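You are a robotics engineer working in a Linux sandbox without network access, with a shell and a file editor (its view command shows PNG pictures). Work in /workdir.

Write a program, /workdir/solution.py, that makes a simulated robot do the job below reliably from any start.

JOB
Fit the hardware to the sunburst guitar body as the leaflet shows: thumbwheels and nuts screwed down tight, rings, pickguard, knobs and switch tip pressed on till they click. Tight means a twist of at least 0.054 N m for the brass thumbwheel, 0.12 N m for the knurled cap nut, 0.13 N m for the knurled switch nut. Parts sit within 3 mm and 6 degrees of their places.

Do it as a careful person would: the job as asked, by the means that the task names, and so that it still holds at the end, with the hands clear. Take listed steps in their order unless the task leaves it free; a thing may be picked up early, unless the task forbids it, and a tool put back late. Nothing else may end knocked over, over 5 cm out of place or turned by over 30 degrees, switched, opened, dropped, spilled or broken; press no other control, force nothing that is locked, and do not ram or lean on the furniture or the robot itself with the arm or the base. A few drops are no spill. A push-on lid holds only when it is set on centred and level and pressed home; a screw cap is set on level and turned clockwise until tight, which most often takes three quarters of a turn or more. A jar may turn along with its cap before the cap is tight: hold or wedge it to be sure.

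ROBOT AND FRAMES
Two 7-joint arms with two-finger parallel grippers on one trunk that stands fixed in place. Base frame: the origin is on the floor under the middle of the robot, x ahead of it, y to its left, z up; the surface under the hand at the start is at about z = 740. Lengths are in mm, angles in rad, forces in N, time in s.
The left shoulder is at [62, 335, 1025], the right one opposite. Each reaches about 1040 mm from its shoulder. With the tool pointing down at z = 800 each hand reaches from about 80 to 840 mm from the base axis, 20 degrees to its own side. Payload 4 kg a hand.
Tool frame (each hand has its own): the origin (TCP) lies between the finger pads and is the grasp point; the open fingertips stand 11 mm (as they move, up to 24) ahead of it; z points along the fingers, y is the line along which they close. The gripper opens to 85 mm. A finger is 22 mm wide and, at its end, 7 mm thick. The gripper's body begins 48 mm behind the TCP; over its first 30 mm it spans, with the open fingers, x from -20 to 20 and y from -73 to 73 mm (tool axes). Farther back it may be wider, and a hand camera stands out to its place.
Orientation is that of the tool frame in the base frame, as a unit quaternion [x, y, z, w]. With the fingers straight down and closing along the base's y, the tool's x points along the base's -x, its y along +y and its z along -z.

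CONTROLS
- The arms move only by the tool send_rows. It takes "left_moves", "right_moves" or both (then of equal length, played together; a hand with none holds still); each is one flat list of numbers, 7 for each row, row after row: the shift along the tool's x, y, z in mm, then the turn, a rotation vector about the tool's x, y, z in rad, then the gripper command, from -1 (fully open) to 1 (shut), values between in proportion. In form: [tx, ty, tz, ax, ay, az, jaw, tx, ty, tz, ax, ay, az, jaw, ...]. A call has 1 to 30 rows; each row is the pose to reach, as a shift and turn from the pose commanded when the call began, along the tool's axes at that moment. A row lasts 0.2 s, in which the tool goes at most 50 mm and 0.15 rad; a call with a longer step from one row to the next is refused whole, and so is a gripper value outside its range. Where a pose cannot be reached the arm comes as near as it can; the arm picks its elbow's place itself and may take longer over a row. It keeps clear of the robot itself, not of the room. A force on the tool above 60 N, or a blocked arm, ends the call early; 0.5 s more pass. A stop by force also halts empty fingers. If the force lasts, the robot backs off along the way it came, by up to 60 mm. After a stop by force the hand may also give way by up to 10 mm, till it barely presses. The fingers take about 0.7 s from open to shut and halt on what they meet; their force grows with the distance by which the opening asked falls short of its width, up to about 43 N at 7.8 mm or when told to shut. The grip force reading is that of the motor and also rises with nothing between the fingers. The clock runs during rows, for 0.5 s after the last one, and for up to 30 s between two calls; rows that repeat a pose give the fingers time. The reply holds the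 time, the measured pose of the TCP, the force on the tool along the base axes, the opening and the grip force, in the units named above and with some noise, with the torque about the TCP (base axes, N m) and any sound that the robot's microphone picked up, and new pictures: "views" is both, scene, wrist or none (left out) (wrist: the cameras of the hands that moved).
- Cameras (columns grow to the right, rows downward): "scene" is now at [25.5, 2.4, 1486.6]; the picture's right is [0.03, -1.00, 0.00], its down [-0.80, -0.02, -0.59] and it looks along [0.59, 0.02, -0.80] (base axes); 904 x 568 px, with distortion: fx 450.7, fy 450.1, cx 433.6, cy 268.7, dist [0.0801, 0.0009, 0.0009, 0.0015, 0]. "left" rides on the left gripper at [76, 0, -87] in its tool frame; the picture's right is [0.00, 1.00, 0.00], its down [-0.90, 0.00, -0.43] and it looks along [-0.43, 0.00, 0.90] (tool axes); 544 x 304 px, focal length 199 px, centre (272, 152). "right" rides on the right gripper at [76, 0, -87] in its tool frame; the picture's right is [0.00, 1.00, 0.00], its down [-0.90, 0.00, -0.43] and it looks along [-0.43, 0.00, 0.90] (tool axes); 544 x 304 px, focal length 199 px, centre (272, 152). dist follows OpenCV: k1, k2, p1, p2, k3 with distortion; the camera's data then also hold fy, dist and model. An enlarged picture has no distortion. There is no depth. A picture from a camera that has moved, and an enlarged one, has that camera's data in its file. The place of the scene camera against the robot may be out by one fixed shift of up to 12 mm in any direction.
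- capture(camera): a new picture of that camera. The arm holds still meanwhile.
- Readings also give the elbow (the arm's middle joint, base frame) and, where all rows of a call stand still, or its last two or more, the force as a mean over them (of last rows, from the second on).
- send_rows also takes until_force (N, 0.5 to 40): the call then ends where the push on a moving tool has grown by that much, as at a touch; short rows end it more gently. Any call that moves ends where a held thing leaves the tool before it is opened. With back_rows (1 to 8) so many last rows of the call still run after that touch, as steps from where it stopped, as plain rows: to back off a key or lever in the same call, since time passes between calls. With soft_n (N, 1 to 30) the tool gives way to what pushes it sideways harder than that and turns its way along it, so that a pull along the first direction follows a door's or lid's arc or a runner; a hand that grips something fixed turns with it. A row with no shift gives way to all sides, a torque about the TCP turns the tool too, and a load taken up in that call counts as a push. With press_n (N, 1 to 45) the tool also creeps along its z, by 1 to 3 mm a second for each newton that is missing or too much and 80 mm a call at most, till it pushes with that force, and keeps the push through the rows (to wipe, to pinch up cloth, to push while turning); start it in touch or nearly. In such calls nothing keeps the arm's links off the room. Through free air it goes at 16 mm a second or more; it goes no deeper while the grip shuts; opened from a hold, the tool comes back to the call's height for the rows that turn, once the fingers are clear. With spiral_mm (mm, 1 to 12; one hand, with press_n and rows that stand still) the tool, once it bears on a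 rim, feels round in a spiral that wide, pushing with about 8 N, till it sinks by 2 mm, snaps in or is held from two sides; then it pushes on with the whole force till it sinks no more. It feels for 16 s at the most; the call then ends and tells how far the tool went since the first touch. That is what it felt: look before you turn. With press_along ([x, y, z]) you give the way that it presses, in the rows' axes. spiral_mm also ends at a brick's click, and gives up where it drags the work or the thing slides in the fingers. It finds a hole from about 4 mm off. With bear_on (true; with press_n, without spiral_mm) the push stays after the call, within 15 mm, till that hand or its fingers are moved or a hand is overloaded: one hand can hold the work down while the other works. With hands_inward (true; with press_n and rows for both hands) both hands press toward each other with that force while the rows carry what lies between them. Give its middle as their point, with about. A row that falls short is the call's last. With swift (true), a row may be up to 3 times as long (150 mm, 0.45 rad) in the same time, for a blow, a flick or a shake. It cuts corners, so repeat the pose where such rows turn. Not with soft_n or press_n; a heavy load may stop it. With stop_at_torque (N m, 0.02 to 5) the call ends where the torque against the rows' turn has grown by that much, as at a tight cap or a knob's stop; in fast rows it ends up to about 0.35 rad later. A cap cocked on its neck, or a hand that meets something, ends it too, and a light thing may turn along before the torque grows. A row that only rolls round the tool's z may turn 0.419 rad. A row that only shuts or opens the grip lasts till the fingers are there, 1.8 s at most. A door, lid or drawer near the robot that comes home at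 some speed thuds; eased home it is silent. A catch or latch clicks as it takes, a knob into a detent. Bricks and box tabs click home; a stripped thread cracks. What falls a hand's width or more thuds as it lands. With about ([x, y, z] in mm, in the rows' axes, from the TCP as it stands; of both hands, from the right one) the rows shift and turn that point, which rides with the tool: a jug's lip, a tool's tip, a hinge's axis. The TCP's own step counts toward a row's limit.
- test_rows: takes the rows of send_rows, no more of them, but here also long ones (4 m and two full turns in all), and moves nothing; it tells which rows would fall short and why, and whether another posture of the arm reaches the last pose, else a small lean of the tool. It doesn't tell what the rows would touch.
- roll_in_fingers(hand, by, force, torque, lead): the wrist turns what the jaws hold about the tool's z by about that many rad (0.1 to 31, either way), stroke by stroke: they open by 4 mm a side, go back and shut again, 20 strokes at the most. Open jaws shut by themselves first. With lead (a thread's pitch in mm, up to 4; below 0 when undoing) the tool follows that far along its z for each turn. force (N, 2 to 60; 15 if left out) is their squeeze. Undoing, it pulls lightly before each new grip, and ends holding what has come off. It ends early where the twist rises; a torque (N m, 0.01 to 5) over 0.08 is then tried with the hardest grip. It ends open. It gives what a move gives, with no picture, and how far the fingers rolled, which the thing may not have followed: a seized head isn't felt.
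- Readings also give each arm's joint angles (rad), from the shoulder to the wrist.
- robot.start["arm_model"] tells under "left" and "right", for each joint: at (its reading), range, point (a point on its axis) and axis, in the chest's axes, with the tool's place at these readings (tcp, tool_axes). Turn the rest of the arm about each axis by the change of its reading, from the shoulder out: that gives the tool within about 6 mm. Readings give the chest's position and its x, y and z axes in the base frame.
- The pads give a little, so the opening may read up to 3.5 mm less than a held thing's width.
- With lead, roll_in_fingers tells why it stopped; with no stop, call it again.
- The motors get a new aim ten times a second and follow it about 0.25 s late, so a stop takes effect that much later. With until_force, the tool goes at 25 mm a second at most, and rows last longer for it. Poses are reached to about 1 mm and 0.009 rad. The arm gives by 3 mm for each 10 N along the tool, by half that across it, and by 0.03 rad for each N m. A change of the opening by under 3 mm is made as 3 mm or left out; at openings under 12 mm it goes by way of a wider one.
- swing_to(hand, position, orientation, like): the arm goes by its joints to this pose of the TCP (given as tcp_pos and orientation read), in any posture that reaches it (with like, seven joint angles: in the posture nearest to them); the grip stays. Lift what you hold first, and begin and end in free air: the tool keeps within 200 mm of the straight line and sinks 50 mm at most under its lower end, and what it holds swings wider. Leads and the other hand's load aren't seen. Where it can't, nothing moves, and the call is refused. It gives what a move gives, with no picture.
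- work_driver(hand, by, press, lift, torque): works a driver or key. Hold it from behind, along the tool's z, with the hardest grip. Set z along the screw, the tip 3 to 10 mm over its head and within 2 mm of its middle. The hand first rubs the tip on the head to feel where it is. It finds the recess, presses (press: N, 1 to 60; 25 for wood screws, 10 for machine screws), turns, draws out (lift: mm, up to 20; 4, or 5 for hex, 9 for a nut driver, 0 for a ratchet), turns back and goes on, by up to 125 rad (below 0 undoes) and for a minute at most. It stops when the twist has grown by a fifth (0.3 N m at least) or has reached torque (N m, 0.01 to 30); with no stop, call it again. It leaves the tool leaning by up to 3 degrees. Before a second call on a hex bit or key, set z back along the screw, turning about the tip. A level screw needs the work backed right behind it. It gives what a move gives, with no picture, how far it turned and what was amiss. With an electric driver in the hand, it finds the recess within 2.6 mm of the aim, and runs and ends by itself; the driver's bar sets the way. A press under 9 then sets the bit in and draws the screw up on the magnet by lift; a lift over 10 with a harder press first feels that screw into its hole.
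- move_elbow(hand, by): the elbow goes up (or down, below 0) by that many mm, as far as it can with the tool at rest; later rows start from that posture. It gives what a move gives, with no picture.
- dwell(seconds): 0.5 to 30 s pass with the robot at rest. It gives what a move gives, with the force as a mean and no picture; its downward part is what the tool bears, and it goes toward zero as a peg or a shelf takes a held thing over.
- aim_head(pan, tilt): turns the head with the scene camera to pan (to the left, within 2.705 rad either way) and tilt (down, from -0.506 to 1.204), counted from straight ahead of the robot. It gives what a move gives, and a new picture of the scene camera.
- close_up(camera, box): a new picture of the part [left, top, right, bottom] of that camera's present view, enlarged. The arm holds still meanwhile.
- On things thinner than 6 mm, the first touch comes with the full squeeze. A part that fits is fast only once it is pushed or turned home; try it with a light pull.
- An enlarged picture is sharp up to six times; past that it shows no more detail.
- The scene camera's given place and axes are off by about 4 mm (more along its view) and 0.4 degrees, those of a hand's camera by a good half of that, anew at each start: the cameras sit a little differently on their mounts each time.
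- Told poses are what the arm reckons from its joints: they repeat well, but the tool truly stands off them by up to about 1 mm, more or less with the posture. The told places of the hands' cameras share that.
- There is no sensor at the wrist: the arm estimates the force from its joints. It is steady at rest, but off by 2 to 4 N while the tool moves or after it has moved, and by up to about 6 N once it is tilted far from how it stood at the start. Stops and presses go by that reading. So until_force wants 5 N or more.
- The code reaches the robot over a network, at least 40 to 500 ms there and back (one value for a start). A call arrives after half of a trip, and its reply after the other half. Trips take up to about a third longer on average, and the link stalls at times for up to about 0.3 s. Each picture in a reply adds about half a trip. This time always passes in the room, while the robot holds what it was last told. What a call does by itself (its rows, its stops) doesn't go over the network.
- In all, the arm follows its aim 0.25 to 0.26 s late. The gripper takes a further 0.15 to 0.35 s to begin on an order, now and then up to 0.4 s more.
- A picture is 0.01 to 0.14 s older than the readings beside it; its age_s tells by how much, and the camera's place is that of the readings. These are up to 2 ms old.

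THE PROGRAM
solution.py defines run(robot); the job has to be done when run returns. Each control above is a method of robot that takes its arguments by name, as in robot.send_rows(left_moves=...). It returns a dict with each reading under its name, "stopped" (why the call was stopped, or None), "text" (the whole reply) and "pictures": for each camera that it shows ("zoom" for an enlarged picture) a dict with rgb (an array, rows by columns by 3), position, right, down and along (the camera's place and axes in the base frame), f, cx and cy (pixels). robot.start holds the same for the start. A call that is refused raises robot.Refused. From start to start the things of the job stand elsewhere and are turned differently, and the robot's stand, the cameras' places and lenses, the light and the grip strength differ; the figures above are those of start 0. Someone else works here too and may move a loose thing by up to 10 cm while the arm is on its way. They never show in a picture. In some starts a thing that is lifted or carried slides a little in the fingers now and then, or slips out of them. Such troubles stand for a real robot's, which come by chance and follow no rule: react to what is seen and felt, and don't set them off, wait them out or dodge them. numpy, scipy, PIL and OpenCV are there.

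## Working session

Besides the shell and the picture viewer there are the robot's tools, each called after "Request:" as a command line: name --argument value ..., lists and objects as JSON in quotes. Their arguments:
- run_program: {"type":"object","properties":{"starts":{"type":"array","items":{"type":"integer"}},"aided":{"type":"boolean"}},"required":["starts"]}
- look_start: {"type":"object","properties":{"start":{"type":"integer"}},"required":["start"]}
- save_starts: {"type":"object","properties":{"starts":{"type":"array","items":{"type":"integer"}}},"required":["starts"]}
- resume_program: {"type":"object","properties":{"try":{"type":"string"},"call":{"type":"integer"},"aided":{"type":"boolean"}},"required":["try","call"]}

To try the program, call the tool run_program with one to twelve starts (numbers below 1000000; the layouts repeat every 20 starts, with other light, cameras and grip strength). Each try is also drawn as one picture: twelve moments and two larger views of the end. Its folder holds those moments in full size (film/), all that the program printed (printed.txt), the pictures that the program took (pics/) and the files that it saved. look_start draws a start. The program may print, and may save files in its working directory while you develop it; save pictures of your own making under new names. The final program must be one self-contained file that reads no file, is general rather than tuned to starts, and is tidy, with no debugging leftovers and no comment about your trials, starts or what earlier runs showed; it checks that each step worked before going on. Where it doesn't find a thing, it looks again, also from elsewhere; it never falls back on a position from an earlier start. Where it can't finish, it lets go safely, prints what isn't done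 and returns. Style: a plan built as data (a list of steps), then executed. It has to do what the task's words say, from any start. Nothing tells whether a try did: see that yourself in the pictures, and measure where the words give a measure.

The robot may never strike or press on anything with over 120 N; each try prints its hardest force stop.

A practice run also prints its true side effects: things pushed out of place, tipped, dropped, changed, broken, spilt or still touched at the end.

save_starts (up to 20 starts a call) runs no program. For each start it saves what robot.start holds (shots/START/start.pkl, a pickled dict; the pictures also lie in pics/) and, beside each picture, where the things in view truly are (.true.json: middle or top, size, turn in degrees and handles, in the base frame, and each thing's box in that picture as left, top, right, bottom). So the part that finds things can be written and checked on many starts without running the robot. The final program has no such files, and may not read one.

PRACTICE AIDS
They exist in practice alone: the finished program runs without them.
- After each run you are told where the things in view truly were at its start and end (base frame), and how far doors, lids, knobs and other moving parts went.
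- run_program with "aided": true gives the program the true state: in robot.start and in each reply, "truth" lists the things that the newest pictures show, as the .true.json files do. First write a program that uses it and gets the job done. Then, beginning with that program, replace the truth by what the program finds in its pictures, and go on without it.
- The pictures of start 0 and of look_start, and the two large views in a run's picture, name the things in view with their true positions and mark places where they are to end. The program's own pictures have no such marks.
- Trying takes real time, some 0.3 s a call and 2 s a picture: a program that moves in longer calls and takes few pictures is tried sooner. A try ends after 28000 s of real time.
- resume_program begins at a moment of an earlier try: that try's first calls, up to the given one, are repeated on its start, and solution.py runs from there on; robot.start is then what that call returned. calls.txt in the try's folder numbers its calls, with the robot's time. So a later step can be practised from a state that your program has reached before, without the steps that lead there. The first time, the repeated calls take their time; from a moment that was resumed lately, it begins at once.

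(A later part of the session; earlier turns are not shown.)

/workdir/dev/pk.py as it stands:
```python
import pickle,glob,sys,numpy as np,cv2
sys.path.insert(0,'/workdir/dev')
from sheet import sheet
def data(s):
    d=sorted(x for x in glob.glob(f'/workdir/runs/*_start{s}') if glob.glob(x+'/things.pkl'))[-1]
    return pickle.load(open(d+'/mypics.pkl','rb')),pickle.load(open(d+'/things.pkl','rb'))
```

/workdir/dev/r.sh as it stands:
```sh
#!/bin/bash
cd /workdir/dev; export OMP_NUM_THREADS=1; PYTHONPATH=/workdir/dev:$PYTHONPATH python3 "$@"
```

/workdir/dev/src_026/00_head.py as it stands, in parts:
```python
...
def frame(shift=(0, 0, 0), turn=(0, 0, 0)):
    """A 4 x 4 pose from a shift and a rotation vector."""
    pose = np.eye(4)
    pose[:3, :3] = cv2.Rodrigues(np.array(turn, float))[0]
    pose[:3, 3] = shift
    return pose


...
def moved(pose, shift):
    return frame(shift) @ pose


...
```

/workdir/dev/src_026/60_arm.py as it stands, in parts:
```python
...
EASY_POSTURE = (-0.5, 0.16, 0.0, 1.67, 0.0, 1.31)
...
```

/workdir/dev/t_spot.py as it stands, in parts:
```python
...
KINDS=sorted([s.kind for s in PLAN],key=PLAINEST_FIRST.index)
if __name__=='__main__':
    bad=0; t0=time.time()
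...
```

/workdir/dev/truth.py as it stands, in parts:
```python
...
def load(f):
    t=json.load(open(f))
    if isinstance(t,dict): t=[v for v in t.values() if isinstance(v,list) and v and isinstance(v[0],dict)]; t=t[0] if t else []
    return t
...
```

```bash
cd /workdir/dev; cat src/90_job.py
```

```text
# ---------------------------------------------------------------- the work

Thread = namedtuple("Thread", "pitch grip")
THREADS = {WHEEL: Thread(0.8, -0.3), CAP: Thread(1.0, 3.5), NUT: Thread(1.0, 2.2)}  # grip: fingertips over its home
SHALLOW_SEATS = (CAP, NUT)
STRADDLES = {RING: 76, WASHER: 20}  # openings for pressing a part down round what stands in its hole
STROKE = 4.4
SPARE_TURNS = 1.0
TIGHT_TORQUE = 0.22
ATTEMPTS = 18
PATIENCE = 900  # seconds for one step


class Step(namedtuple("Step", "kind spot heading let_go home finish")):
    """Set a part on a spot of the body. It is let go at one height over the face and ends at another."""

    def seat(self, height):
        return frame((*self.spot, FACE + height), (0, 0, self.heading))


class Job(Cell):
    def __init__(self, robot, plan):
        super().__init__(robot)
        self.todo = list(plan)
        self.taken_from = None
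        self.failed_picks, self.ruled_out, self.seat_in_use = [], [], False

    def prepare(self):
        for arm in self.arms:
            self.persist(self.park, arm)
        self.persist(self.find_body)
        self.survey(self.earlier_views)
        for arm in self.arms:
            self.persist(self.calibrate, arm)

    def persist(self, action, *arguments):
        """Do something, and after a mishap try it twice more."""
        for _ in range(2):
            try:
                return action(*arguments)
            except Trouble as trouble:
                print(f"Trying again: {trouble}")
                self.recover()
        return action(*arguments)

    def survey(self, views=None, wanted=None, by_hand=False):
        """Note where those parts of the remaining steps seem to lie that are not accounted for."""
        missing = Counter(step.kind for step in self.todo) - Counter(part.kind for part in self.loose)
        if not missing:
            return
        views = views or (self.hand_views() if by_hand else self.scene_views())
        sight = (views, views, self.bench) if by_hand else (views, self.earlier_views, self.bench_in_scene)
        rests = [(part, 0.2) for part in self.on_rests]
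        if missing[wanted]:  # it may have been taken for a part of like shape
            known = [(part, 0.55 if part.kind.round == wanted.round else 0.3) for part in self.loose]
            known += [(Part(kind, self.body @ pose), 0) for kind, pose in self.fitted if kind is wanted]
            known += [(part, 0.4) for part in self.ruled_out]
            self.loose[:0] = spot_parts(*sight, self.floors, [wanted], rests + known)
            missing[wanted] -= 1
        kinds = sorted(missing.elements(), key=PLAINEST_FIRST.index)
        self.loose += spot_parts(*sight, self.floors, kinds, rests + [(part, 0) for part in self.loose])

    def measure(self, part, least):
        """The exact pose of a part that seems to lie near a pose, and the pictures' support; None if it isn't there."""
        kind, arm = part.kind, self.handiest(part.pose)
        points, rough = carry(part.pose, kind.shell), self.bench @ part.pose
        place, heading = kind.middle(rough), np.arctan2(-rough[0, 1], rough[1, 1])
        ground = cv2.erode(relief_of(self.boards + self.fitted_blocks(self.body), 0, self.body), np.ones((5, 5)))
        solid, near = ground * patch(BODY_OUTLINE), self.floors[patch(kind.footprint(part.pose), 18)]
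        floors = {0, ON_MAT, ON_BOARD, FACE - CAVITY_DEPTH, FACE} & set(near) or {0}
        floors |= set(np.arange(FACE, FACE + 27, 4)) if FACE in floors else set()

        def fit(sort, upset):
            levels = sorted(floors | ({ON_REST} if ON_BOARD in floors and sort in ON_RESTS else set()))
            return locate(sort, views, place, heading, np.add(TABLE, levels), upset,
                          lambda at: clearance(inverse(self.bench) @ at, sort.shell, solid) > -2.5)

        views = self.look(arm, points, 24)
        pose, support = fit(kind, 1)
        if support < least + 0.12 or tilt_of(pose) > 0.7:
            shift = (kind.middle(pose) - place) / 2 * (support > 0.25) * [1, 1, 0]
            place, points = place + shift, points + shift @ self.bench[:3, :3]
            views += self.look(arm, points, 24, anew=True)
            pose, support = fit(kind, 2)
        rivals = {other for other in PLAINEST_FIRST if other.colour == kind.colour and other.round == kind.round}
        if support < least or (support < 0.5 and any(fit(other, 0)[1] > support + 0.05 for other in rivals - {kind})):
            return None
        pose = inverse(self.bench) @ pose
        sunk = -clearance(pose, kind.shell, ground)
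        return moved(pose, sunk * (0 < sunk < 2.5) * UP), support

    def forget(self, part):
        """Strike off what was taken for loose parts at the place of this part."""
        covered = patch(part.kind.footprint(part.pose), 3)
        self.loose = [other for other in self.loose if not read_chart(covered, other.pose[:3, 3])]

    def find(self, kind):
        """Find and measure a loose part of this kind, looking again and from elsewhere if need be."""
        for attempt in range(6):
            self.survey(wanted=kind, by_hand=attempt >= 4)
            part = next(part for part in self.loose if part.kind is kind)
            misses = sum(gap(pick, part.pose)[0] < 50 for pick in self.failed_picks) * (attempt < 4)
            found = self.measure(part, 0.34 + 0.06 * min(misses, 2))
            self.loose = [other for other in self.loose if other is not part]
            if found:
                part = Part(kind, found[0])
                self.forget(part)
                return part, found[1]
            self.ruled_out.append(part)
        raise Trouble(f"the {kind.name} was not found")

    def plan_move(self, part, seat):
        """A grip that takes the part to its seat, or first to a stage from which that is clearly easier.

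        Returns the grip and that stage, if any.
        """
        kind, upset = part.kind, tilt_of(part.pose) > 0.6
        turns = np.array(kind.turns)

        def grip_for(source, goals, penalties=0.0, limit=np.inf, upset=False):
            return best_grip(Part(kind, source), goals, penalties, self.arms, self.bench, reliefs, self.failed_picks,
                             limit, upset)

        for margins in ((1.5, 5), (0, 1.5)):
            reliefs = self.reliefs(margins)
            best = grip_for(part.pose, seat @ turns), None
            limit = best[0].cost - 0.6
            for stage in stages(kind, self.arms, self.bench, reliefs[0], upset) if limit > 0.4 else ():
                onward = grip_for(stage, seat @ turns, limit=limit)
                if onward.arm:
                    goals, penalties = tumbles(kind, stage) if upset else (stage @ turns, 0.0)
                    relay = grip_for(part.pose, moved(goals, DROP * UP), penalties, limit - onward.cost, upset)
                    if relay.arm:
                        best, limit = (relay, stage), relay.cost + onward.cost - 0.3
            if best[0].arm:
                return best
        raise Trouble(f"no way to take hold of the {kind.name}")

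    def pick(self, part, support, grip):
        kind, arm = part.kind, grip.arm
        pose, tool = self.bench @ part.pose, self.bench @ grip.pick
        self.take_over(arm)
        arm.jaws(grip.width + 2 * grip.play)
        self.travel(arm, arm.eased(lifted(tool, HOVER)))
        views = [arm.picture(carry(pose, kind.shell), 12)]
        now = search(kind.edges, views, [pose], lattice(4, 0.6), 0.6, [0.7, 0.7, 0.3, 0.005, 0.005, kind.yaw / 5])[0]
        if all_round_support(kind.edges, views, now) < max(0.65 * support, 0.26):
            raise Trouble(f"the {kind.name} is no longer where it was")
        tool = moved(tool, (kind.middle(now) - kind.middle(pose)) * [1, 1, 0])
        arm.line(lifted(tool, 28), 8)
        if kind.height < 5 and clearance(grip.pick, gripper_points(grip.width), self.floors) < 1.5:
            arm.line(moved(tool, -8 * UP), 1.4, until_force=6)  # a thin part is taken with the fingertips on its floor
        else:
            arm.line(tool, 2.5, until_force=8)
        if (arm.pose - tool)[2, 3] > 2.5:
            raise Trouble(f"the fingers met something over the {kind.name}")
        grasp = grip.grasp @ frame((inverse(tool) @ arm.pose)[:3, 3] * [1, 0, 1])
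        arm.jaws(0)
        if not -4 < arm.reading("gripper_width") - grip.width < 2:
            raise Trouble(f"the fingers closed to {arm.reading('gripper_width')} mm, not on the {kind.name}")
        if not arm.pulls_free():
            raise Trouble(f"the {kind.name} is stuck")
        arm.load, self.taken_from = Load(kind, inverse(grasp), grip.width), grip.pick @ inverse(grip.grasp)
        self.seat_in_use = False
        if kind in ON_RESTS and abs(kind.levels(part.pose)[0] - ON_REST) < 2.5:
            self.on_rests.append(part)
        arm.rise(35)

    def check_load(self, arm):
        """Measure how the part sits in the fingers. Returns by how much it has turned in them."""
        kind, _, _ = before = arm.load
        view = arm.picture(carry(arm.pose @ before.pose, kind.shell), 12)
        pose, support = refit_held(kind, view, arm.pose @ before.pose)
        if support > 0.25:
            arm.load = before._replace(pose=inverse(arm.pose) @ pose)
        return gap(arm.load.pose, before.pose)[1]

    def let_go(self, arm):
        width, arm.load = arm.load.width, None
        arm.jaws(width + 2 * PARTING)
        if abs(arm.pose[2, 1]) > 0.5:  # drawn back level, the upper finger tips the part over onto its underside
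            arm.line(moved(arm.pose, -16 * unit(arm.pose[:3, 2] * [1, 1, 0])), 2, until_force=8)
        arm.rise(45)

    def lay_down(self, arm, goal, landing):
        """Lower the held part to a pose and let go, so that it comes to rest as in the landing pose."""
        kind = arm.load.kind
        self.travel(arm, arm.eased(moved(self.bench @ goal @ inverse(arm.load.pose), 40 * UP)))
        self.check_load(arm)
        tool = self.bench @ goal @ inverse(arm.load.pose)
        arm.line(moved(tool, 14 * UP), 8)
        arm.line(moved(tool, -(DROP + 0.5) * UP), 1.5, until_force=6)
        self.loose.insert(0, Part(kind, landing))
        self.on_rests = [part for part in self.on_rests if gap(part.pose, goal)[0] > 5]
        self.let_go(arm)

    def sight_seat(self, arm, step, turn):
        """Measure the step's seat from the loaded hand. Returns its pose and the height of what stands there."""
        kind, seat, marks = step.kind, step.seat(step.let_go), self.landmarks()
        marks = posed_edges(marks[read_chart(patch(kind.footprint(seat), 3), marks)], inverse(seat))
        expected, relief = self.bench @ self.body @ seat, self.reliefs()[1]
        tool = expected @ turn @ inverse(arm.load.pose)
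        near = [[arm.eased(moved(tool @ frame((-15, y * (38 + kind.width / 2), -30)), rise * UP)) for y in (-1, 1)]
                for rise in (10, 25, 45, 70) if rise * np.hypot(*tool[:2, 2]) < 35]  # higher up the fingers hide it
        near = [stops for stops in near if self.headroom(arm, stops, relief).min() > 5]
        guesses = [expected @ spin(angle) for angle in ([0] if kind.round else [0, -0.025, 0.025])]
        points = carry(expected, marks[:, :3])
        for stops in near[:1] + [None]:
            views = self.pictures_from(arm, stops or self.viewpoints(arm, points.mean(0)), points, 13)
            found, support = search(marks, views, guesses, lattice(8, 0.4, (-1, 0, 1)), 0.4,
                                    [1, 1, 0.5, 1e-4, 1e-4, kind.yaw / 8], keep=3)
            if support > 0.3:
                self.body = levelled(inverse(self.bench) @ found @ inverse(seat), 0)
                return found, marks[:, 2].max()
        raise Trouble(f"the seat of the {kind.name} is not to be seen")

    def insert(self, arm, step, turn):
        """Line the held part up with its seat by sight and lower it there. Tells whether it went on."""
        seat, entry = self.sight_seat(arm, step, turn)
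        if self.check_load(arm) > 0.27:
            raise Trouble(f"the {step.kind.name} has turned in the fingers")
        tool, shallow = seat @ turn @ inverse(arm.load.pose), step.kind in SHALLOW_SEATS
        self.travel(arm, arm.eased(moved(tool, (entry + 22) * UP)))
        arm.creep_to(tool, entry + np.array([12, 7, 3]))
        self.seat_in_use = True
        stopped = arm.line(moved(tool, 0.35 * (arm.pose - tool)[:3, 3] * [1, 1, 0] - 4 * shallow * UP), 1.2,
                           until_force=7)
        if shallow or stopped or (arm.pose - tool)[2, 3] > 1.8:
            arm.send(np.zeros((8, 6)), press_n=9, spiral_mm=4, press_along=(-arm.pose[2, :3]).tolist())
        miss = (arm.pose - tool)[:3, 3]
        if (-12 < miss[2] < 3.5 and np.linalg.norm(miss[:2]) < 6) or not arm.pulls_free():
            return True
        arm.rise(30)
        return False

    def place(self, step):
        """Bring a part to the step's seat, by way of stages if need be, and let go of it there."""
        seat = self.body @ step.seat(step.let_go)
        for _ in range(4):
            part, support = self.find(step.kind)
            if not self.seat_in_use and gap(part.pose, seat)[0] < 6:
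                self.seat_in_use = True
                return
            grip = None
            try:
                grip, stage = self.plan_move(part, seat)
                self.pick(part, support, grip)
            except Trouble:
                self.loose.append(part)
                self.failed_picks += [grip.pick] if grip else []
                raise
            self.link.sounds.clear()
            if stage is not None:
                self.lay_down(grip.arm, grip.goal, stage)
            elif any(self.insert(grip.arm, step, inverse(seat) @ grip.goal) for _ in range(3)):
                return self.let_go(grip.arm)
            else:
                break
        raise Trouble(f"the {step.kind.name} could not be brought onto its seat")

    def inspect(self, step):
        """The pose on the bench of the part on the step's seat, or None if it isn't there or is askew."""
        kind = step.kind
        edges = kind.edges[kind.edges[:, 2] >= -step.home]
        shifts = lattice(4, 0.5, np.arange(-1, step.let_go - step.home + 3, 0.7))
        for anew in (False, True):
            if anew:
                self.follow_body()
            seat = self.body @ step.seat(step.home)
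            views = self.look(self.handiest(seat), carry(seat, edges[:, :3]), 12, anew)
            pose, support = search(edges, views, [self.bench @ seat], shifts, 0.5, [1, 1, 1, 0.01, 0.01, kind.yaw / 3])
            pose = inverse(self.bench) @ pose
            in_place = np.linalg.norm((pose - seat)[:2, 3]) < 4.5 and gap(pose, seat)[1] < 0.1
            if in_place and support > (0.38 if kind.round else 0.5):
                return pose
        return None

    def screw(self, step, pose):
        """Turn the part down its whole thread, till the hardest grip slips on it. Tells whether it resists a twist."""
        kind, arm, thread = step.kind, self.busy_arm, THREADS[step.kind]
        spot = carry(self.bench, (*pose[:2, 3], FACE + step.home + thread.grip))
        axis = arm.posed(spot + fingertips(kind.width) * UP, 0)[:3, 2]
        start, opening = arm.posed(spot - fingertips(kind.width) * axis, STROKE / 2, axis), kind.width + 8
        self.travel(arm, arm.eased(moved(start, 40 * UP)))
        arm.jaws(opening)
        arm.creep_to(start, (28, 20))
        if arm.line(start, 2.5, until_force=8) and gap(arm.pose, start)[0] > 2.5:
            raise Trouble(f"the fingers met something over the {kind.name}")

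        def strokes(angles, opening, push=0.0):
            return [(0, 0, push, 0, 0, angle, opening) for angle in angles]

        turns = (min(pose[2, 3] - FACE + 2, step.let_go) - step.home) / thread.pitch + SPARE_TURNS
        for stroke in range(int(np.ceil(turns * 2 * np.pi / STROKE))):
            if gap(arm.pose, start)[0] > 1:
                arm.line(start, 2)
            push = 1.0 * (stroke == 0)
            arm.send(strokes([0], 0) + strokes(np.linspace(0, STROKE, 14), 0, push)
                     + strokes(np.linspace(STROKE, 0, 12), opening, push) + strokes([0], opening))
        resists = False
        for _ in range(3):
            arm.jaws(0)
            held = arm.reading("gripper_width") > kind.width - 5
            resists = held and arm.send(strokes(np.linspace(0.07, 0.7, 10), 0), stop_at_torque=TIGHT_TORQUE)
            if resists or not held:
                break
        arm.jaws(opening)
        arm.rise(45)
        return resists

    def press(self, step, pose):
        """Push straight down on the part with the fingertips. Tells whether it has clicked."""
        kind, arm, opening = step.kind, self.busy_arm, STRADDLES.get(step.kind, 0)
        tip = self.bench @ levelled(pose, pose[2, 3] + kind.height + fingertips(opening))
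        tools = [tip @ spin(heading) @ POINT_DOWN for heading in np.arange(0, 6.2, 0.5 if kind.round else np.pi)]
        tool = min(tools, key=lambda tool: abs(arm.roll(tool) - np.clip(arm.roll_now, -1.4, 1.4)))
        self.travel(arm, arm.eased(moved(tool, 30 * UP)))
        arm.jaws(opening)
        tool = arm.eased(tool)
        for force in (30, 40):
            arm.creep_to(tool, (14, 8, 4))
            arm.line(moved(tool, -0.7 * force * UP), 0.8, until_force=force)
            clicked = step.finish is None or any(re.search("snap|click", sound) for sound in self.link.sounds)
            if clicked:
                break
        arm.rise(45)
        return clicked

    def recover(self):
        """Get the working hand clear, put back what it still holds, and park it."""
        for _ in range(3):
            arm = self.busy_arm
            try:
                if arm:
                    if not arm.load:
                        arm.jaws(min(round(arm.reading("gripper_width")) + 8, WIDE_OPEN))
                    arm.rise(np.clip(TABLE + 125 - arm.pose[2, 3], 0, 60))
                    if arm.load:
                        self.lay_down(arm, self.taken_from, self.taken_from)
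                    self.park(arm)
                return
            except Trouble as trouble:
                print(f"While getting clear: {trouble}")

    def carry_out(self, step):
        """Do one step, making good what goes wrong on the way."""
        self.failed_picks, self.ruled_out, self.seat_in_use = [], [], False
        if not self.fitted or self.fitted[-1].kind is not step.kind:  # a twin that has strayed is to stay a change
            self.earlier_views = self.persist(self.scene_views)
        finished, finishes, troubled = False, 0, False
        deadline = self.link.state["t"] + PATIENCE
        for _ in takewhile(lambda _: self.link.state["t"] < deadline, range(ATTEMPTS)):
            try:
                if troubled:
                    troubled = False
                    self.follow_body()
                pose = self.inspect(step) if self.seat_in_use else None
                if pose is not None and pose[2, 3] < FACE + step.home + 1.8 and (finished or finishes == 3):
                    self.fitted.append(Part(step.kind, step.seat(step.home)))
                    return self.forget(Part(step.kind, pose))
                if pose is not None and finishes < 3:
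                    finished, finishes = (step.finish or Job.press)(self, step, pose), finishes + 1
                else:
                    if self.seat_in_use:
                        self.loose.insert(0, Part(step.kind, self.body @ step.seat(step.let_go)))
                    finished, finishes = step.finish is None, 0
                    self.place(step)
            except Trouble as trouble:
                print(f"{step.kind.name}: {trouble}")
                troubled = True
                self.recover()
        raise Trouble(f"the {step.kind.name} could not be fitted")


CROSSWISE = np.pi / 2

PLAN = [
    *(Step(WHEEL, spot, 0, 8.0, 3.0, Job.screw) for spot in POSTS),
    Step(TAIL, (0, 151), CROSSWISE, 3.0, 2.0, None),
    Step(BRIDGE, (0, 101), CROSSWISE, 8.0, 7.0, None),
    *(Step(CAP, spot, 0, 20.1, 14.0, Job.screw) for spot in STUDS),
    *(Step(PICKUP, spot, CROSSWISE, -8.5, -11.0, None) for spot in CAVITIES),
    *(Step(RING, spot, CROSSWISE, 2.5, 0.0, Job.press) for spot in CAVITIES),
    Step(GUARD, (-74, -49), 0, 9.6, 6.0, Job.press),
    *(Step(kind, spot, 0, 4.0, 2.3, Job.press) for kind, spot in zip((BLACK, GOLD, GOLD), POTS)),
    Step(WASHER, SWITCH, 0, 4.5, 0.2, None),
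    Step(NUT, SWITCH, 0, 8.7, 1.7, Job.screw),
    Step(TIP, SWITCH, 0, 18.3, 15.8, Job.press),
]


def run(robot):
    job = Job(robot, PLAN)
    try:
        job.prepare()
        while job.todo:
            job.carry_out(job.todo[0])
            job.todo.pop(0)
    except Trouble as trouble:
        print(f"Stopped: {trouble}. Not fitted: {', '.join(step.kind.name for step in job.todo)}.")
    job.recover()
```

```bash
cd /workdir/dev; cat tail.py; cat s_none.py; cat mk_drop.py; cat step.sh; ls ../runs | tail -30
```

```text
# ======================================================================== DEV ONLY
import os, pickle, sys, time, traceback
np.set_printoptions(precision=2, suppress=True, linewidth=220)
class D: watch = False; n = 0; log = None; job = None; fits = []; truth = {}; t0 = time.time()
def log(*a):
    D.log.write('[%d %.0fs] ' % (D.n, D.job.link.state['t'] if D.job else 0) + ' '.join(('%.2f' % x if isinstance(x, (float, np.floating)) else str(x)) for x in a) + '\n'); D.log.flush()
def brief(p): return '%s t%.0f' % (p[:3, 3].round(1), np.degrees(tilt_of(p)))
_call = Link.call
def call(self, control, **a):
    D.n += 1; r = _call(self, control, **a)
    for p in (r.get('pictures') or {}).values(): p['n'] = D.n
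    for t in r.get('truth') or []:
        if 'centre' in t: D.truth.setdefault(D.n, []).append(t)
    h = next((k[:-6] for k in a if k.endswith('_moves')), None)
    odd = [l[:150] for l in r['text'].split('\n') if l.startswith(('heard', 'stopped')) or 'reach' in l or 'spiral' in l or 'touch' in l]
    opts = {k: v for k, v in a.items() if not k.endswith('_moves')}
    if h and D.watch and len(a[h + '_moves']) == 28 * 7 and not opts:
        q = getattr(self.robot, 'capture')(camera=h); D.n += 1; tcp = np.array(r[h + '_tcp_pos'])
        T = [t for t in q.get('truth') or [] if 'centre' in t and t['size'][1] < 22 and np.hypot(*(tcp - t['centre'])[:2]) < 8]
        log('    stroke', tcp, [(t['centre'], t['yaw']) for t in T][:1])
    odd = [l.replace('stopped in row', 'stop').replace('(right hand)', '').replace('(left hand)', '').replace('tool went since the first touch', '').replace('out of reach, approached as far as the arm can', 'OOR')[:(130 if 'reach' in l else 60)] for l in odd]
    if h and (odd or set(opts) - {'until_force'} or opts.get('until_force') == 7 or opts.get('until_force', 0) > 20): log('   ', h[0], '%s%s' % ((list(opts)[0][:5], list(opts.values())[0]) if opts else ('', '')), np.array(r[h + '_tcp_pos']), 'F', r[h + '_ft_force'], 'w', r[h + '_gripper_width'], 'el', round(r[h + '_elbow'][2]), odd or '')
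    return r
Link.call = call
_vinit = View.__init__
def vinit(self, picture, *a, **k): _vinit(self, picture, *a, **k); self.n = picture.get('n', 0)
View.__init__ = vinit
def vsave(v): return dict(n=v.n, f=v.f, centre=v.centre, told=v.told, camera=v.camera)
def wrapfit(name, show):
    f = globals()[name]
    def g(*a, **k):
        t = time.time(); r = f(*a, **k)
        sv = lambda x: vsave(x) if isinstance(x, View) else x.name if isinstance(x, Kind) else [sv(y) for y in x] if isinstance(x, (list, tuple)) else None if callable(x) else x
        D.fits.append((name, D.n, sv(a), k, sv(r), sys._getframe(1).f_code.co_name)); pickle.dump((D.fits, D.truth), open('fits.pkl', 'wb'))
        s = show(a, r)
        if s: log('  ', name, s, '%.0fs' % (time.time() - t))
        return r
    globals()[name] = g
_search = search
def search(*a, **k):
    who = sys._getframe(1).f_code.co_name; r = _search(*a, **k)
    if who in ('pick', 'sight_seat', 'inspect', 'find_body', 'follow_body'):
        D.fits.append(('search', D.n, [a[0].astype('f4'), [vsave(v) for v in a[1]], a[2]], k, r, who))
        g = a[2][len(a[2]) // 2 if who == 'follow_body' else 0]; log('  ', who, 'shift', (r[0] - g)[:3, 3], 'turn', np.degrees(turn_of(inverse(g) @ r[0])).round(1), 'sup', r[1])
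    return r
wrapfit('locate', lambda a, r: '%s %s off %s sup %.2f' % (a[0].name, brief(r[0]), (a[0].middle(r[0]) - a[2]).round(0), r[1]))
wrapfit('refit_held', lambda a, r: 'd %s turn %s sup %.2f' % ((inverse(a[2]) @ r[0])[:3, 3], np.degrees(turn_of(inverse(a[2]) @ r[0])).round(1), r[1]))
wrapfit('calibrate', lambda a, r: 'mount %s %s body %s %.1f sup %.2f' % (r[0][:3, 3], (1e3 * turn_of(r[0])).round(0), r[1][:3, 3], 1e3 * turn_of(r[1])[2], r[2]))
wrapfit('spot_parts', lambda a, r: ' '.join('%s%s' % (p.kind.name.replace('switch ', '')[:5], p.pose[:2, 3].round().astype(int)) for p in r))
_plan = Job.plan_move
def plan_move(self, part, seat):
    t = time.time(); g, d = _plan(self, part, seat); tl = lambda p: np.degrees(tilt_of(p @ POINT_DOWN))
    log('   plan', 'direct' if d is None else 'RELAY ' + brief(g.goal), g.arm.name, 'cost', g.cost, 'w %.0f/%.0f' % (g.width, g.play), 'tips', carry(g.grasp, (0, 0, fingertips(g.width))).round(1), 'pitch %.0f pick tilt %.0f' % (tl(g.grasp), tl(g.pick)), '%.0fs' % (time.time() - t)); return g, d
Job.plan_move = plan_move
_tinit = Trouble.__init__
def tinit(self, *a): _tinit(self, *a); log('!! TROUBLE', str(a[0])[:200])
Trouble.__init__ = tinit
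_carry_out = Job.carry_out
def carry_out(self, step):
    log('STEP', step.kind.name, step.spot, 'real %.0f' % (time.time() - D.t0))
    pickle.dump(dict(n=D.n, bench=self.bench, body=self.body, bis=self.bench_in_scene, mounts=[a.mount for a in self.arms], loose=[(k.name, p) for k, p in self.loose]), open('state%02d.pkl' % len(self.fitted), 'wb'))
    _carry_out(self, step)
Job.carry_out = carry_out
_jinit = Job.__init__
def jinit(self, robot, plan): _jinit(self, robot, plan); D.job = self
Job.__init__ = jinit
_run = run
def run(robot):
    D.log = open('log.txt', 'w')
    try:
        DEV_SETUP(robot); _run(robot); log('END left', len(D.job.todo), 'real %.0f' % (time.time() - D.t0))
    except Exception:
        log(traceback.format_exc()); print(traceback.format_exc()[-400:])
    pickle.dump((D.fits, D.truth), open('fits.pkl', 'wb'))
def DEV_SETUP(robot): pass
# usage: mk_drop.py "0:0,1u,2 3:6,7" [seed] -> s_drop.py ; each start only places those steps, the first carry of each is dropped (u: tilted)
import sys,pickle
tab={}
for item in sys.argv[1].split():
    s,steps=item.split(':')
    st=pickle.load(open(f'/workdir/shots/{s}/start.pkl','rb'))
    tab[tuple(round(v) for v in st['left_tcp_pos'])]=[(int(x.rstrip('un')),x[-1]) for x in steps.split(',') if x]
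open('/workdir/dev/s_drop.py','w').write('''def DEV_SETUP(robot):
    global PATIENCE
    PATIENCE = 330
    tab = %r
    first = min(tab.items(), key=lambda kv: np.linalg.norm(np.subtract(kv[0], robot.start['left_tcp_pos'])))[1]
    PLAN[:] = [PLAN[i] for i, _ in first] + [s for i, s in enumerate(PLAN) if i not in dict(first)]
    rng = np.random.default_rng(int(abs(robot.start['left_tcp_pos'][0]) * 10) + %s); D.drop = None; D.armed = False; D.count = 0
    go, pick, play, inspect = Job.carry_out, Job.pick, Arm.play, Job.inspect
    def limited(self, step):
        if D.count >= len(first) or self.link.state['t'] > 950: raise Trouble('dev limit')
        D.mode = first[D.count][1]; D.count += 1; D.armed = D.mode != 'n'; t = self.link.state['t']
        try: go(self, step); log('RESULT ok', step.kind.name, D.mode, round(self.link.state['t'] - t))
        except Trouble: log('RESULT FAILED', step.kind.name, D.mode); self.recover()
    def picked(self, part, support, grip):
        pick(self, part, support, grip); arm = grip.arm
        if D.armed and D.mode == 'u':
            D.armed = False; relief = self.reliefs()[1]; step = self.todo[0]
            for _ in range(300):
                a = np.array([*step.spot, 0.0]); b = part.pose[:3, 3] * [1, 1, 0]; p = a + (b - a) * rng.uniform(0, 0.9) ** 2 + [*rng.uniform(-30, 30, 2), 0]
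                p[2] = read_chart(self.floors, p) + rng.uniform(45, 75); p = carry(self.bench, p)
                out = unit((p - arm.shoulder) * [1, 1, 0]); goal = arm.posed(p, rng.uniform(-2, 2), unit(spin(rng.uniform(-1.5, 1.5))[:3, :3] @ out * 2.2 - UP))
                held = goal @ arm.load.pose
                if np.isfinite(arm.strain(goal)) and tilt_of(held) > 1.0 and (part.kind.round or abs(held[2, 1]) < 0.2) and self.headroom(arm, [goal], relief)[0] > 8:
                    self.travel(arm, goal); w = arm.load.width; arm.load = None; arm.jaws(w + 14)
                    raise Trouble('DEV upset drop near %%s' %% carry(inverse(self.bench), p).round())
            D.armed = True
        if D.armed: D.drop, D.armed = self.link.state['t'] + rng.uniform(1, 11), False
    def dropping(self, poses, **o):
        t = self.link.state['t']
        if self.load and D.drop is not None and t + 0.2 * len(poses) + 0.5 > D.drop:
            k = int(np.clip((D.drop - t) / 0.2, 0, len(poses) - 3)); w = self.load.width; self.load = D.drop = None
            self.send([(*s[:3, 3], *turn_of(s), 0 if i < k else w + 10) for i, s in enumerate(inverse(self.pose) @ np.array(poses))])
            raise Trouble('DEV drop near %%s' %% carry(inverse(D.job.bench), poses[min(k + 3, len(poses) - 1)][:3, 3]).round())
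        return play(self, poses, **o)
    def inspected(self, step):
        return self.body @ step.seat(step.home) if step.kind is BRIDGE or inspect(self, step) is not None else None
    Job.carry_out, Job.pick, Arm.play, Job.inspect = limited, picked, dropping, inspected
    PLAN[:] = [s._replace(finish=None) for s in PLAN]
''' % (tab, sys.argv[2] if len(sys.argv)>2 else 0))
#!/bin/bash
# step.sh run pattern [n]: log lines of the step
awk -v p="$2" '/ STEP /{on=($0 ~ p)} on' /workdir/runs/$1/log.txt | head -${3:-14} | cut -c1-${4:-165}
023_start18
023_start2
023_start4
023_start6
023_start7
023_start8
024_start0
025_start11
025_start12
025_start14
025_start16
025_start17
025_start2
025_start4
025_start6
025_start7
025_start8
026_start21
026_start22
026_start23
026_start24
026_start25
026_start26
026_start27
026_start28
026_start31
026_start32
026_start33
026_start35
027_start21
```

```bash
cd /workdir/dev; grep -n "TROUBLE\|STEP" ../runs/026_start21/log.txt | cut -c1-220 | sed -n 1,60p; python3 - <<'E'
import pickle,numpy as np
np.set_printoptions(precision=3,suppress=True,linewidth=200)
s=pickle.load(open('/workdir/shots/0/start.pkl','rb'))
for k,v in s['arm_model']['right'].items(): print(k,np.array(v))
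print(s['chest position'],s['chest axes'])
E
```

```text
5:[20 55s] STEP thumbwheel (-37, 101) real 92
16:[80 239s] STEP thumbwheel (37, 101) real 419
26:[135 410s] STEP tailpiece (0, 151) real 692
34:[169 470s] STEP bridge (0, 101) real 780
38:[180 488s] !! TROUBLE the bridge is no longer where it was
50:[228 580s] STEP cap nut (-41, 151) real 958
61:[287 762s] STEP cap nut (41, 151) real 1261
72:[345 948s] STEP pickup (0, 46.9) real 1580
77:[362 980s] !! TROUBLE the pickup slipped from the fingers
81:[377 1006s] !! TROUBLE no way to take hold of the pickup
90:[412 1136s] !! TROUBLE the right arm fell short
92:[415 1141s] !! TROUBLE the right arm fell short
94:[418 1144s] !! TROUBLE the right arm fell short
96:[421 1147s] !! TROUBLE the right arm fell short
98:[423 1150s] !! TROUBLE the right arm fell short
100:[426 1154s] !! TROUBLE the right arm fell short
102:[429 1157s] !! TROUBLE the right arm fell short
104:[433 1159s] !! TROUBLE swing_to was refused: it found no way there; nothing moved
106:[434 1162s] !! TROUBLE the right arm fell short
108:[437 1166s] !! TROUBLE the right arm fell short
110:[441 1169s] !! TROUBLE swing_to was refused: it found no way there; nothing moved
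111:[445 1173s] !! TROUBLE swing_to was refused: it found no way there; nothing moved
113:[446 1175s] !! TROUBLE the right arm fell short
115:[449 1179s] !! TROUBLE the right arm fell short
117:[453 1182s] !! TROUBLE swing_to was refused: it found no way there; nothing moved
127:[490 1246s] STEP pickup (0, -46.9) real 2040
135:[519 1294s] STEP pickup ring (0, 46.9) real 2110
146:[564 1365s] STEP pickup ring (0, -46.9) real 2207
151:[577 1394s] !! TROUBLE the pickup ring slipped from the fingers
163:[628 1481s] STEP pickguard (-74, -49) real 2363
173:[673 1556s] STEP black knob (-100.4, 177) real 2477
183:[717 1628s] STEP gold knob (-113, 121) real 2585
193:[761 1696s] STEP gold knob (-98, 65) real 2685
203:[802 1760s] STEP switch washer (85.8, -115) real 2772
211:[834 1808s] STEP switch nut (85.8, -115) real 2837
222:[896 2002s] STEP switch tip (85.8, -115) real 3177
at [-0.575  0.562 -1.002  1.534  0.483  1.313  2.661]
range [[-3.054  3.054]
 [-2.199  2.199]
 [-3.054  3.054]
 [ 0.035  2.531]
 [-3.054  3.054]
 [-2.042  2.042]
 [-3.054  3.054]]
point [[  60.  -330.  -128.4]
 [  57.1 -334.5    0. ]
 [ 147.7 -400.8  178. ]
 [ 239.9 -456.4  358.9]
 [ 416.4 -357.7  308.3]
 [ 507.1 -310.   281.2]
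 [ 506.8 -310.   113.7]]
axis [[ 0.     0.     1.   ]
 [ 0.544  0.839  0.   ]
 [-0.447  0.29  -0.846]
 [-0.305  0.84   0.449]
 [-0.856 -0.448  0.256]
 [-0.464  0.886 -0.   ]
 [ 0.001  0.001  1.   ]]
slides [False False False False False False False]
tcp [ 506.7 -310.1  -28.3]
tool_axes [[-1.    -0.002  0.001]
 [-0.002  1.    -0.001]
 [-0.001 -0.001 -1.   ]]
[0.1, 0.1, 1024.8] [[1.0, 0.0004, 0.0], [-0.0004, 1.0, 0.0], [0.0, 0.0, 1.0]]
```

```bash
cd /workdir/dev; sed -n 72,127p ../runs/026_start21/log.txt | cut -c1-230; cat > t_fk.py <<'E'
from load import *
import pickle
np.set_printoptions(precision=2,suppress=True,linewidth=200)
s=pickle.load(open('/workdir/shots/0/start.pkl','rb'))
def fk(name,q):
    m=s['arm_model'][name]
    pose=np.r_[np.c_[np.transpose(m['tool_axes']),m['tcp']],[[0,0,0,1]]]
    for p,a,d in list(zip(np.array(m['point']),np.array(m['axis']),np.subtract(q,m['at'])))[::-1]:
        pose=frame(p,d*a)@frame(-p)@pose
    return moved(pose,s['chest position'])
if __name__=='__main__':
    q0=np.array([0.98, 1.11, 1.67, 1.93, 2.04, -1.5, -2.55]); q1=np.array([*EASY_POSTURE,0])
    for w in np.linspace(0,1,9):
        p=fk('right',q0+(q1-q0)*w); print(w,p[:3,3],p[:3,2])
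    print(fk('left',q1), fk('right',q1))
E
./r.sh t_fk.py
```

```text
[345 948s] STEP pickup (0, 46.9) real 1580
[353 960s]    locate pickup [485.7 268.8 748.2] t0 off [-4. -2.  0.] sup 0.63 3s
[353 960s]    plan direct left cost 0.10 w 38/4 tips [ 0.  -0.  10.8] pitch 0 pick tilt 0 1s
[356 967s]    pick shift [-0.72  0.84  0.02] turn [ 0.   0.  -0.1] sup 0.72
[362 980s]     l  [531.4 118.9 840.4] F [-0.3, -0.6, -1.5] w 0.00 el 1325 ['stop 4 : the held thing left the tool; the commanded pose is']
[362 980s] !! TROUBLE the pickup slipped from the fingers
[369 991s]    follow_body shift [ 0.22 -0.72 -0.35] turn [-0.   0.   0.3] sup 0.77
[372 995s]    spot_parts picku[-88 344] 5s
[377 1006s]    locate pickup [510.8 192.8 748.5] t0 off [-4. -1.  0.] sup 0.70 2s
[377 1006s] !! TROUBLE no way to take hold of the pickup
[384 1046s]    follow_body shift [-0.09  0.19 -0.43] turn [-0.  0. -0.] sup 0.78
[388 1051s]    locate pickup [487.8 151.1 748.4] t0 off [-3. -1.  0.] sup 0.63 2s
[388 1051s]    plan RELAY [-139.5 -171.     6. ] t0 right cost 2.35 w 38/4 tips [-0.  20.9 11.9] pitch 45 pick tilt 45 29s
[391 1082s]    pick shift [ 0.16  0.11 -0.14] turn [ 0.2 -0.  -0.1] sup 0.68
[399 1101s]    refit_held d [ 0.09 -2.16 -8.78] turn [ 6.7 -0.6  0.1] sup 0.69 0s
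[410 1126s]    locate pickup [ 463.3 -325.7  742.9] t0 off [-0. -5. -0.] sup 0.70 5s
[410 1126s]    plan direct right cost 0.03 w 38/4 tips [ 0.  -0.  10.8] pitch 0 pick tilt 0 0s
[412 1136s]     r  [ 462.5 -308.5  837.3] F [0.2, 0.5, 1.2] w 47.30 el 1008 ['right hand OOR: row 7 (row 7: joint 6, 7 at its end (1 is at the shoulder); short by 3.0 mm and 0.07 rad)']
[412 1136s] !! TROUBLE the right arm fell short
[415 1141s]     r  [ 392.5 -483.2 1015.9] F [1.4, 1.2, -0.6] w 55.10 el 1186 ['right hand OOR: row 6 (row 6: joint 6, 7 at its end (1 is at the shoulder); short by 10.0 mm and 0.017 rad)']
[415 1141s] !! TROUBLE the right arm fell short
[418 1144s]     r  [ 390.1 -489.5 1021. ] F [0.6, 1.0, -0.7] w 63.20 el 1191 ['right hand OOR: row 1 (row 1: joint 6, 7 at its end (1 is at the shoulder); short by 17.0 mm and 0.035 rad)']
[418 1144s] !! TROUBLE the right arm fell short
[421 1147s]     r  [ 385.9 -497.5 1027.6] F [-0.7, -0.3, -1.4] w 71.30 el 1196 ['right hand OOR: row 1 (row 1: joint 6, 7 at its end (1 is at the shoulder); short by 11.0 mm and 0.017 rad)']
[421 1147s] !! TROUBLE the right arm fell short
[423 1150s]     r  [ 459.3 -317.7  962.9] F [-1.1, -2.5, -0.2] w 85.30 el 1131 ['right hand OOR: row 6 (row 6: joint 6, 7 at its end (1 is at the shoulder); short by 31.0 mm and 0.052 rad)']
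[423 1150s] !! TROUBLE the right arm fell short
[426 1154s]     r  [ 386.7 -495.8 1037.3] F [-0.6, -0.7, -0.1] w 85.30 el 1207 ['right hand OOR: row 6 (row 6: joint 6, 7 at its end (1 is at the shoulder); short by 28.0 mm and 0.087 rad)']
[426 1154s] !! TROUBLE the right arm fell short
[429 1157s]     r  [ 383.  -503.9 1041.1] F [1.3, -1.2, 0.6] w 85.30 el 1211 ['right hand OOR: row 1 (row 1: joint 6, 7 at its end (1 is at the shoulder); short by 19.0 mm and 0.052 rad)']
[429 1157s] !! TROUBLE the right arm fell short
[432 1159s]     r  [ 380.1 -512.3 1044.7] F [0.2, -1.0, -1.3] w 85.30 el 1215 ['right hand OOR: row 1 (row 1: joint 6, 7 at its end (1 is at the shoulder); short by 9.0 mm and 0.035 rad)']
[433 1159s] !! TROUBLE swing_to was refused: it found no way there; nothing moved
[434 1162s]     r  [ 462.9 -307.6  962.8] F [-0.3, -2.0, 0.1] w 85.30 el 1133 ['right hand OOR: row 6 (row 6: joint 6, 7 at its end (1 is at the shoulder); short by 12.0 mm and 0.017 rad)']
[434 1162s] !! TROUBLE the right arm fell short
[437 1166s]     r  [ 384.9 -502.2 1042.7] F [1.0, 0.0, -1.6] w 85.30 el 1212 ['right hand OOR: row 6 (row 6: joint 6, 7 at its end (1 is at the shoulder); short by 20.0 mm and 0.052 rad)']
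[437 1166s] !! TROUBLE the right arm fell short
[440 1169s]     r  [ 381.6 -511.2 1044.3] F [1.0, 0.6, -0.1] w 85.30 el 1215 ['right hand OOR: row 1 (row 1: joint 6, 7 at its end (1 is at the shoulder); short by 10.0 mm and 0.035 rad)']
[441 1169s] !! TROUBLE swing_to was refused: it found no way there; nothing moved
[445 1173s] !! TROUBLE swing_to was refused: it found no way there; nothing moved
[446 1175s]     r  [ 463.6 -314.1  966. ] F [-1.6, -2.8, 0.2] w 85.30 el 1136 ['right hand OOR: row 7 (row 7: joint 6, 7 at its end (1 is at the shoulder); short by 31.0 mm and 0.052 rad)']
[446 1175s] !! TROUBLE the right arm fell short
[449 1179s]     r  [ 389.  -496.9 1039.6] F [0.9, 1.0, -1.4] w 85.30 el 1210 ['right hand OOR: row 6 (row 6: joint 6, 7 at its end (1 is at the shoulder); short by 28.0 mm and 0.07 rad)']
[449 1179s] !! TROUBLE the right arm fell short
[452 1182s]     r  [ 381.3 -512.4 1045.3] F [0.6, 0.3, -1.5] w 85.30 el 1216 ['right hand OOR: row 1 (row 1: joint 6, 7 at its end (1 is at the shoulder); short by 9.0 mm and 0.035 rad)']
[453 1182s] !! TROUBLE swing_to was refused: it found no way there; nothing moved
[456 1185s]     r  [ 379.8 -515.5 1046.9] F [-0.6, -0.5, -1.3] w 85.30 el 1218 ['right hand OOR: row 1 (row 1: joint 6, 7 at its end (1 is at the shoulder); short by 6.0 mm and 0.017 rad)']
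[461 1203s]    follow_body shift [ 0.45 -0.21 -0.34] turn [-0. -0. -0.] sup 0.76
[465 1208s]    locate pickup [511.2 192.2 748.3] t0 off [ 0. -1. -0.] sup 0.64 3s
[465 1208s]    plan direct right cost 0.07 w 38/4 tips [ 0.  -0.  10.8] pitch 0 pick tilt 0 0s
[468 1213s]    pick shift [ 0.4  -0.08 -0.28] turn [-0.3 -0.   0. ] sup 0.72
[477 1229s]    sight_seat shift [ 0.03 -0.06 -0.26] turn [ 0. -0. -0.] sup 0.83
[478 1229s]    refit_held d [ 0.16  0.39 -0.  ] turn [0.1 0.1 0.1] sup 0.69 0s
[483 1238s]     r until7 [ 599.7 -104.7  809.6] F [0.7, -0.7, 0.3] w 38.00 el 1281 
[490 1246s]    inspect shift [-0.89 -0.12 -0.29] turn [-0.3 -0.1  0.1] sup 0.78
[490 1246s] STEP pickup (0, -46.9) real 2040
0.0 [ 462.97 -275.88  867.99] [-0. -0. -1.]
0.125 [ 585.37 -331.63  869.89] [ 0.33  0.01 -0.94]
0.25 [ 676.5  -415.26  909.09] [ 0.6  -0.09 -0.79]
0.375 [ 709.08 -524.78  962.75] [ 0.71 -0.31 -0.64]
0.5 [ 675.59 -630.33 1002.05] [ 0.62 -0.54 -0.57]
0.625 [ 597.05 -692.38 1013.56] [ 0.41 -0.66 -0.63]
0.75 [ 509.6  -686.95 1008.62] [ 0.19 -0.58 -0.79]
0.875 [ 439.24 -617.36 1013.74] [ 0.06 -0.33 -0.94]
1.0 [ 386.61 -506.73 1050.18] [ 0. -0. -1.]
[[   0.88    0.48    0.    386.65]
 [   0.48   -0.88    0.    507.08]
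 [   0.     -0.     -1.   1050.1 ]
 [   0.      0.      0.      1.  ]] [[   0.88   -0.48    0.    386.61]
 [  -0.48   -0.88   -0.   -506.73]
 [   0.      0.     -1.   1050.18]
 [   0.      0.      0.      1.  ]]
```

```bash
cd /workdir/dev; grep -n "FURNITURE\|LEAFLET\|BENCH\b" src/*.py | head -20; sed -n 1,75p src/50_survey.py
```

```text
src/50_survey.py:14:BENCH = area(-198, 331, -620, 549)
src/50_survey.py:17:LEAFLET = area(182, 420, -184, 234)
src/50_survey.py:46:    slope = np.clip(3.1 * (CHART[..., 0] - LEAFLET[0][0] + 3 * grow), 0, 300)
src/50_survey.py:49:    for outline, height, doubt in [(MAT, ON_MAT, 1), (shifted(BODY_OUTLINE, body), face, 2), (LEAFLET, slope, 4),
src/50_survey.py:55:FURNITURE = relief_of([(board, ON_BOARD, 0) for board in BOARDS])
src/50_survey.py:108:        green, blue = (np.median(tint[patch(BENCH) & (FURNITURE == z) & half & seen], 0) for z in (0, ON_BOARD))
src/50_survey.py:135:    bare = ramp(red, 0.12, 0.06) * patch(BENCH)
src/50_survey.py:137:    cork = np.median(tint[(FURNITURE == ON_MAT) & (CHART[..., 0] < 0)], 0)
src/50_survey.py:144:    large = ((thing > 0.5) & (FURNITURE != ON_BOARD)) | ~patch(BENCH, 10) | (FURNITURE > 32)
src/50_survey.py:173:    past_edge = large & (CHART[..., 0] < BENCH[0][0] + 18)  # a part at the table's front edge goes on there unseen
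src/70_grasp.py:111:    busy = (relief > ON_BOARD) | ~patch(np.add(BENCH, (45 * upset, 0)))
src/80_cell.py:96:                    and clearance(inverse(self.bench), sight, FURNITURE) > 0):


# ---------------------------------------------------------------- the bench
# The bench's frame is that of the body as it lies at first. A chart is a raster over it, with its rows along x.

GRAIN = 1.5
CHART = np.dstack(np.meshgrid(np.arange(-330, 420, GRAIN), np.arange(-780, 660, GRAIN), indexing="ij"))


def area(near, far, right, left):
    return [(near, right), (far, right), (far, left), (near, left)]


BENCH = area(-198, 331, -620, 549)
MAT = area(-163, 164, -210, 260)
BOARDS = [area(-153, 167, 280, 470), area(-153, 167, -410, -230)]  # roughly; they are measured at the start
LEAFLET = area(182, 420, -184, 234)
TRAY = area(25, 331, -780, -517)
BOTTLES = area(148, 190, -780, -550)
CLOTH = area(-250, -10, -780, -565)
WALL = area(340, 420, -780, 660)
ON_MAT, ON_BOARD, ON_REST = 3.0, 8.0, 15.3


def patch(outline, grow=0.0):
    """The cells of a chart that an outline covers when it is grown by so many mm."""
    cells = np.zeros(CHART.shape[:2], np.uint8)
    corners = [np.round((outline - CHART[0, 0])[:, ::-1] / GRAIN * 16).astype(np.int32)]
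    cv2.fillPoly(cells, corners, 1, shift=4)
    cv2.polylines(cells, corners, True, 1, max(1, round(2 * grow / GRAIN)), shift=4)
    return cells > 0


def read_chart(chart, points):
    cells = np.clip((points[..., :2] - CHART[0, 0]) / GRAIN + 0.5, 0, np.subtract(chart.shape, 1)).astype(int)
    return chart[cells[..., 0], cells[..., 1]]


def shifted(outline, pose):
    return outline @ pose[:2, :2].T + pose[:2, 3]


def relief_of(blocks, grow=0.0, body=np.eye(4)):
    """Heights of the furniture, the body and (outline, height, doubt) blocks, each grown by doubt * grow."""
    relief = np.zeros(CHART.shape[:2], np.float32)
    slope = np.clip(3.1 * (CHART[..., 0] - LEAFLET[0][0] + 3 * grow), 0, 300)
    hollows = [shifted(np.add(box(x - grow, y - grow), place), body) for x, y, place in HOLLOWS]
    face = FACE - CAVITY_DEPTH * sum(map(patch, hollows))
    for outline, height, doubt in [(MAT, ON_MAT, 1), (shifted(BODY_OUTLINE, body), face, 2), (LEAFLET, slope, 4),
                                   (CLOTH, 30, 1), (TRAY, 42, 2), (BOTTLES, 100, 3), (WALL, 900, 3), *blocks]:
        relief = np.maximum(relief, patch(outline, doubt * grow) * np.float32(height))
    return relief


FURNITURE = relief_of([(board, ON_BOARD, 0) for board in BOARDS])


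# ---------------------------------------------------------------- finding things with the scene camera

def tints(view, stand, height):
    """Charts of redness, blueness and lightness, as a picture shows the level at that height over stand."""
    pixels = view.project(carry(stand, np.dstack([CHART, np.full(CHART.shape[:2], height)])))
    red, green, blue = np.log(view.sample(view.rgb, pixels) + np.float32(8)).transpose(2, 0, 1)
    return np.dstack([red - green, blue - green, (red + green + blue) / 3]), view.covers(pixels, 0)


def stencil(outline, band, hole=None):
    """Weights that average over an outline, and weights that average over a band round it and over its hole."""
    inner = patch(outline) if hole is None else patch(outline) & ~patch(hole)
    outer = patch(outline, band) & ~cv2.dilate(inner.astype(np.uint8), np.ones((3, 3))).astype(bool)
    reach = int((np.abs(outline).max() + band) / GRAIN) + 2
    window = tuple(slice(int(i) - reach, int(i) + reach + 1) for i in np.round(-CHART[0, 0] / GRAIN))
    return [(cells[window] / cells.sum()).astype(np.float32) for cells in (inner, outer)]
```

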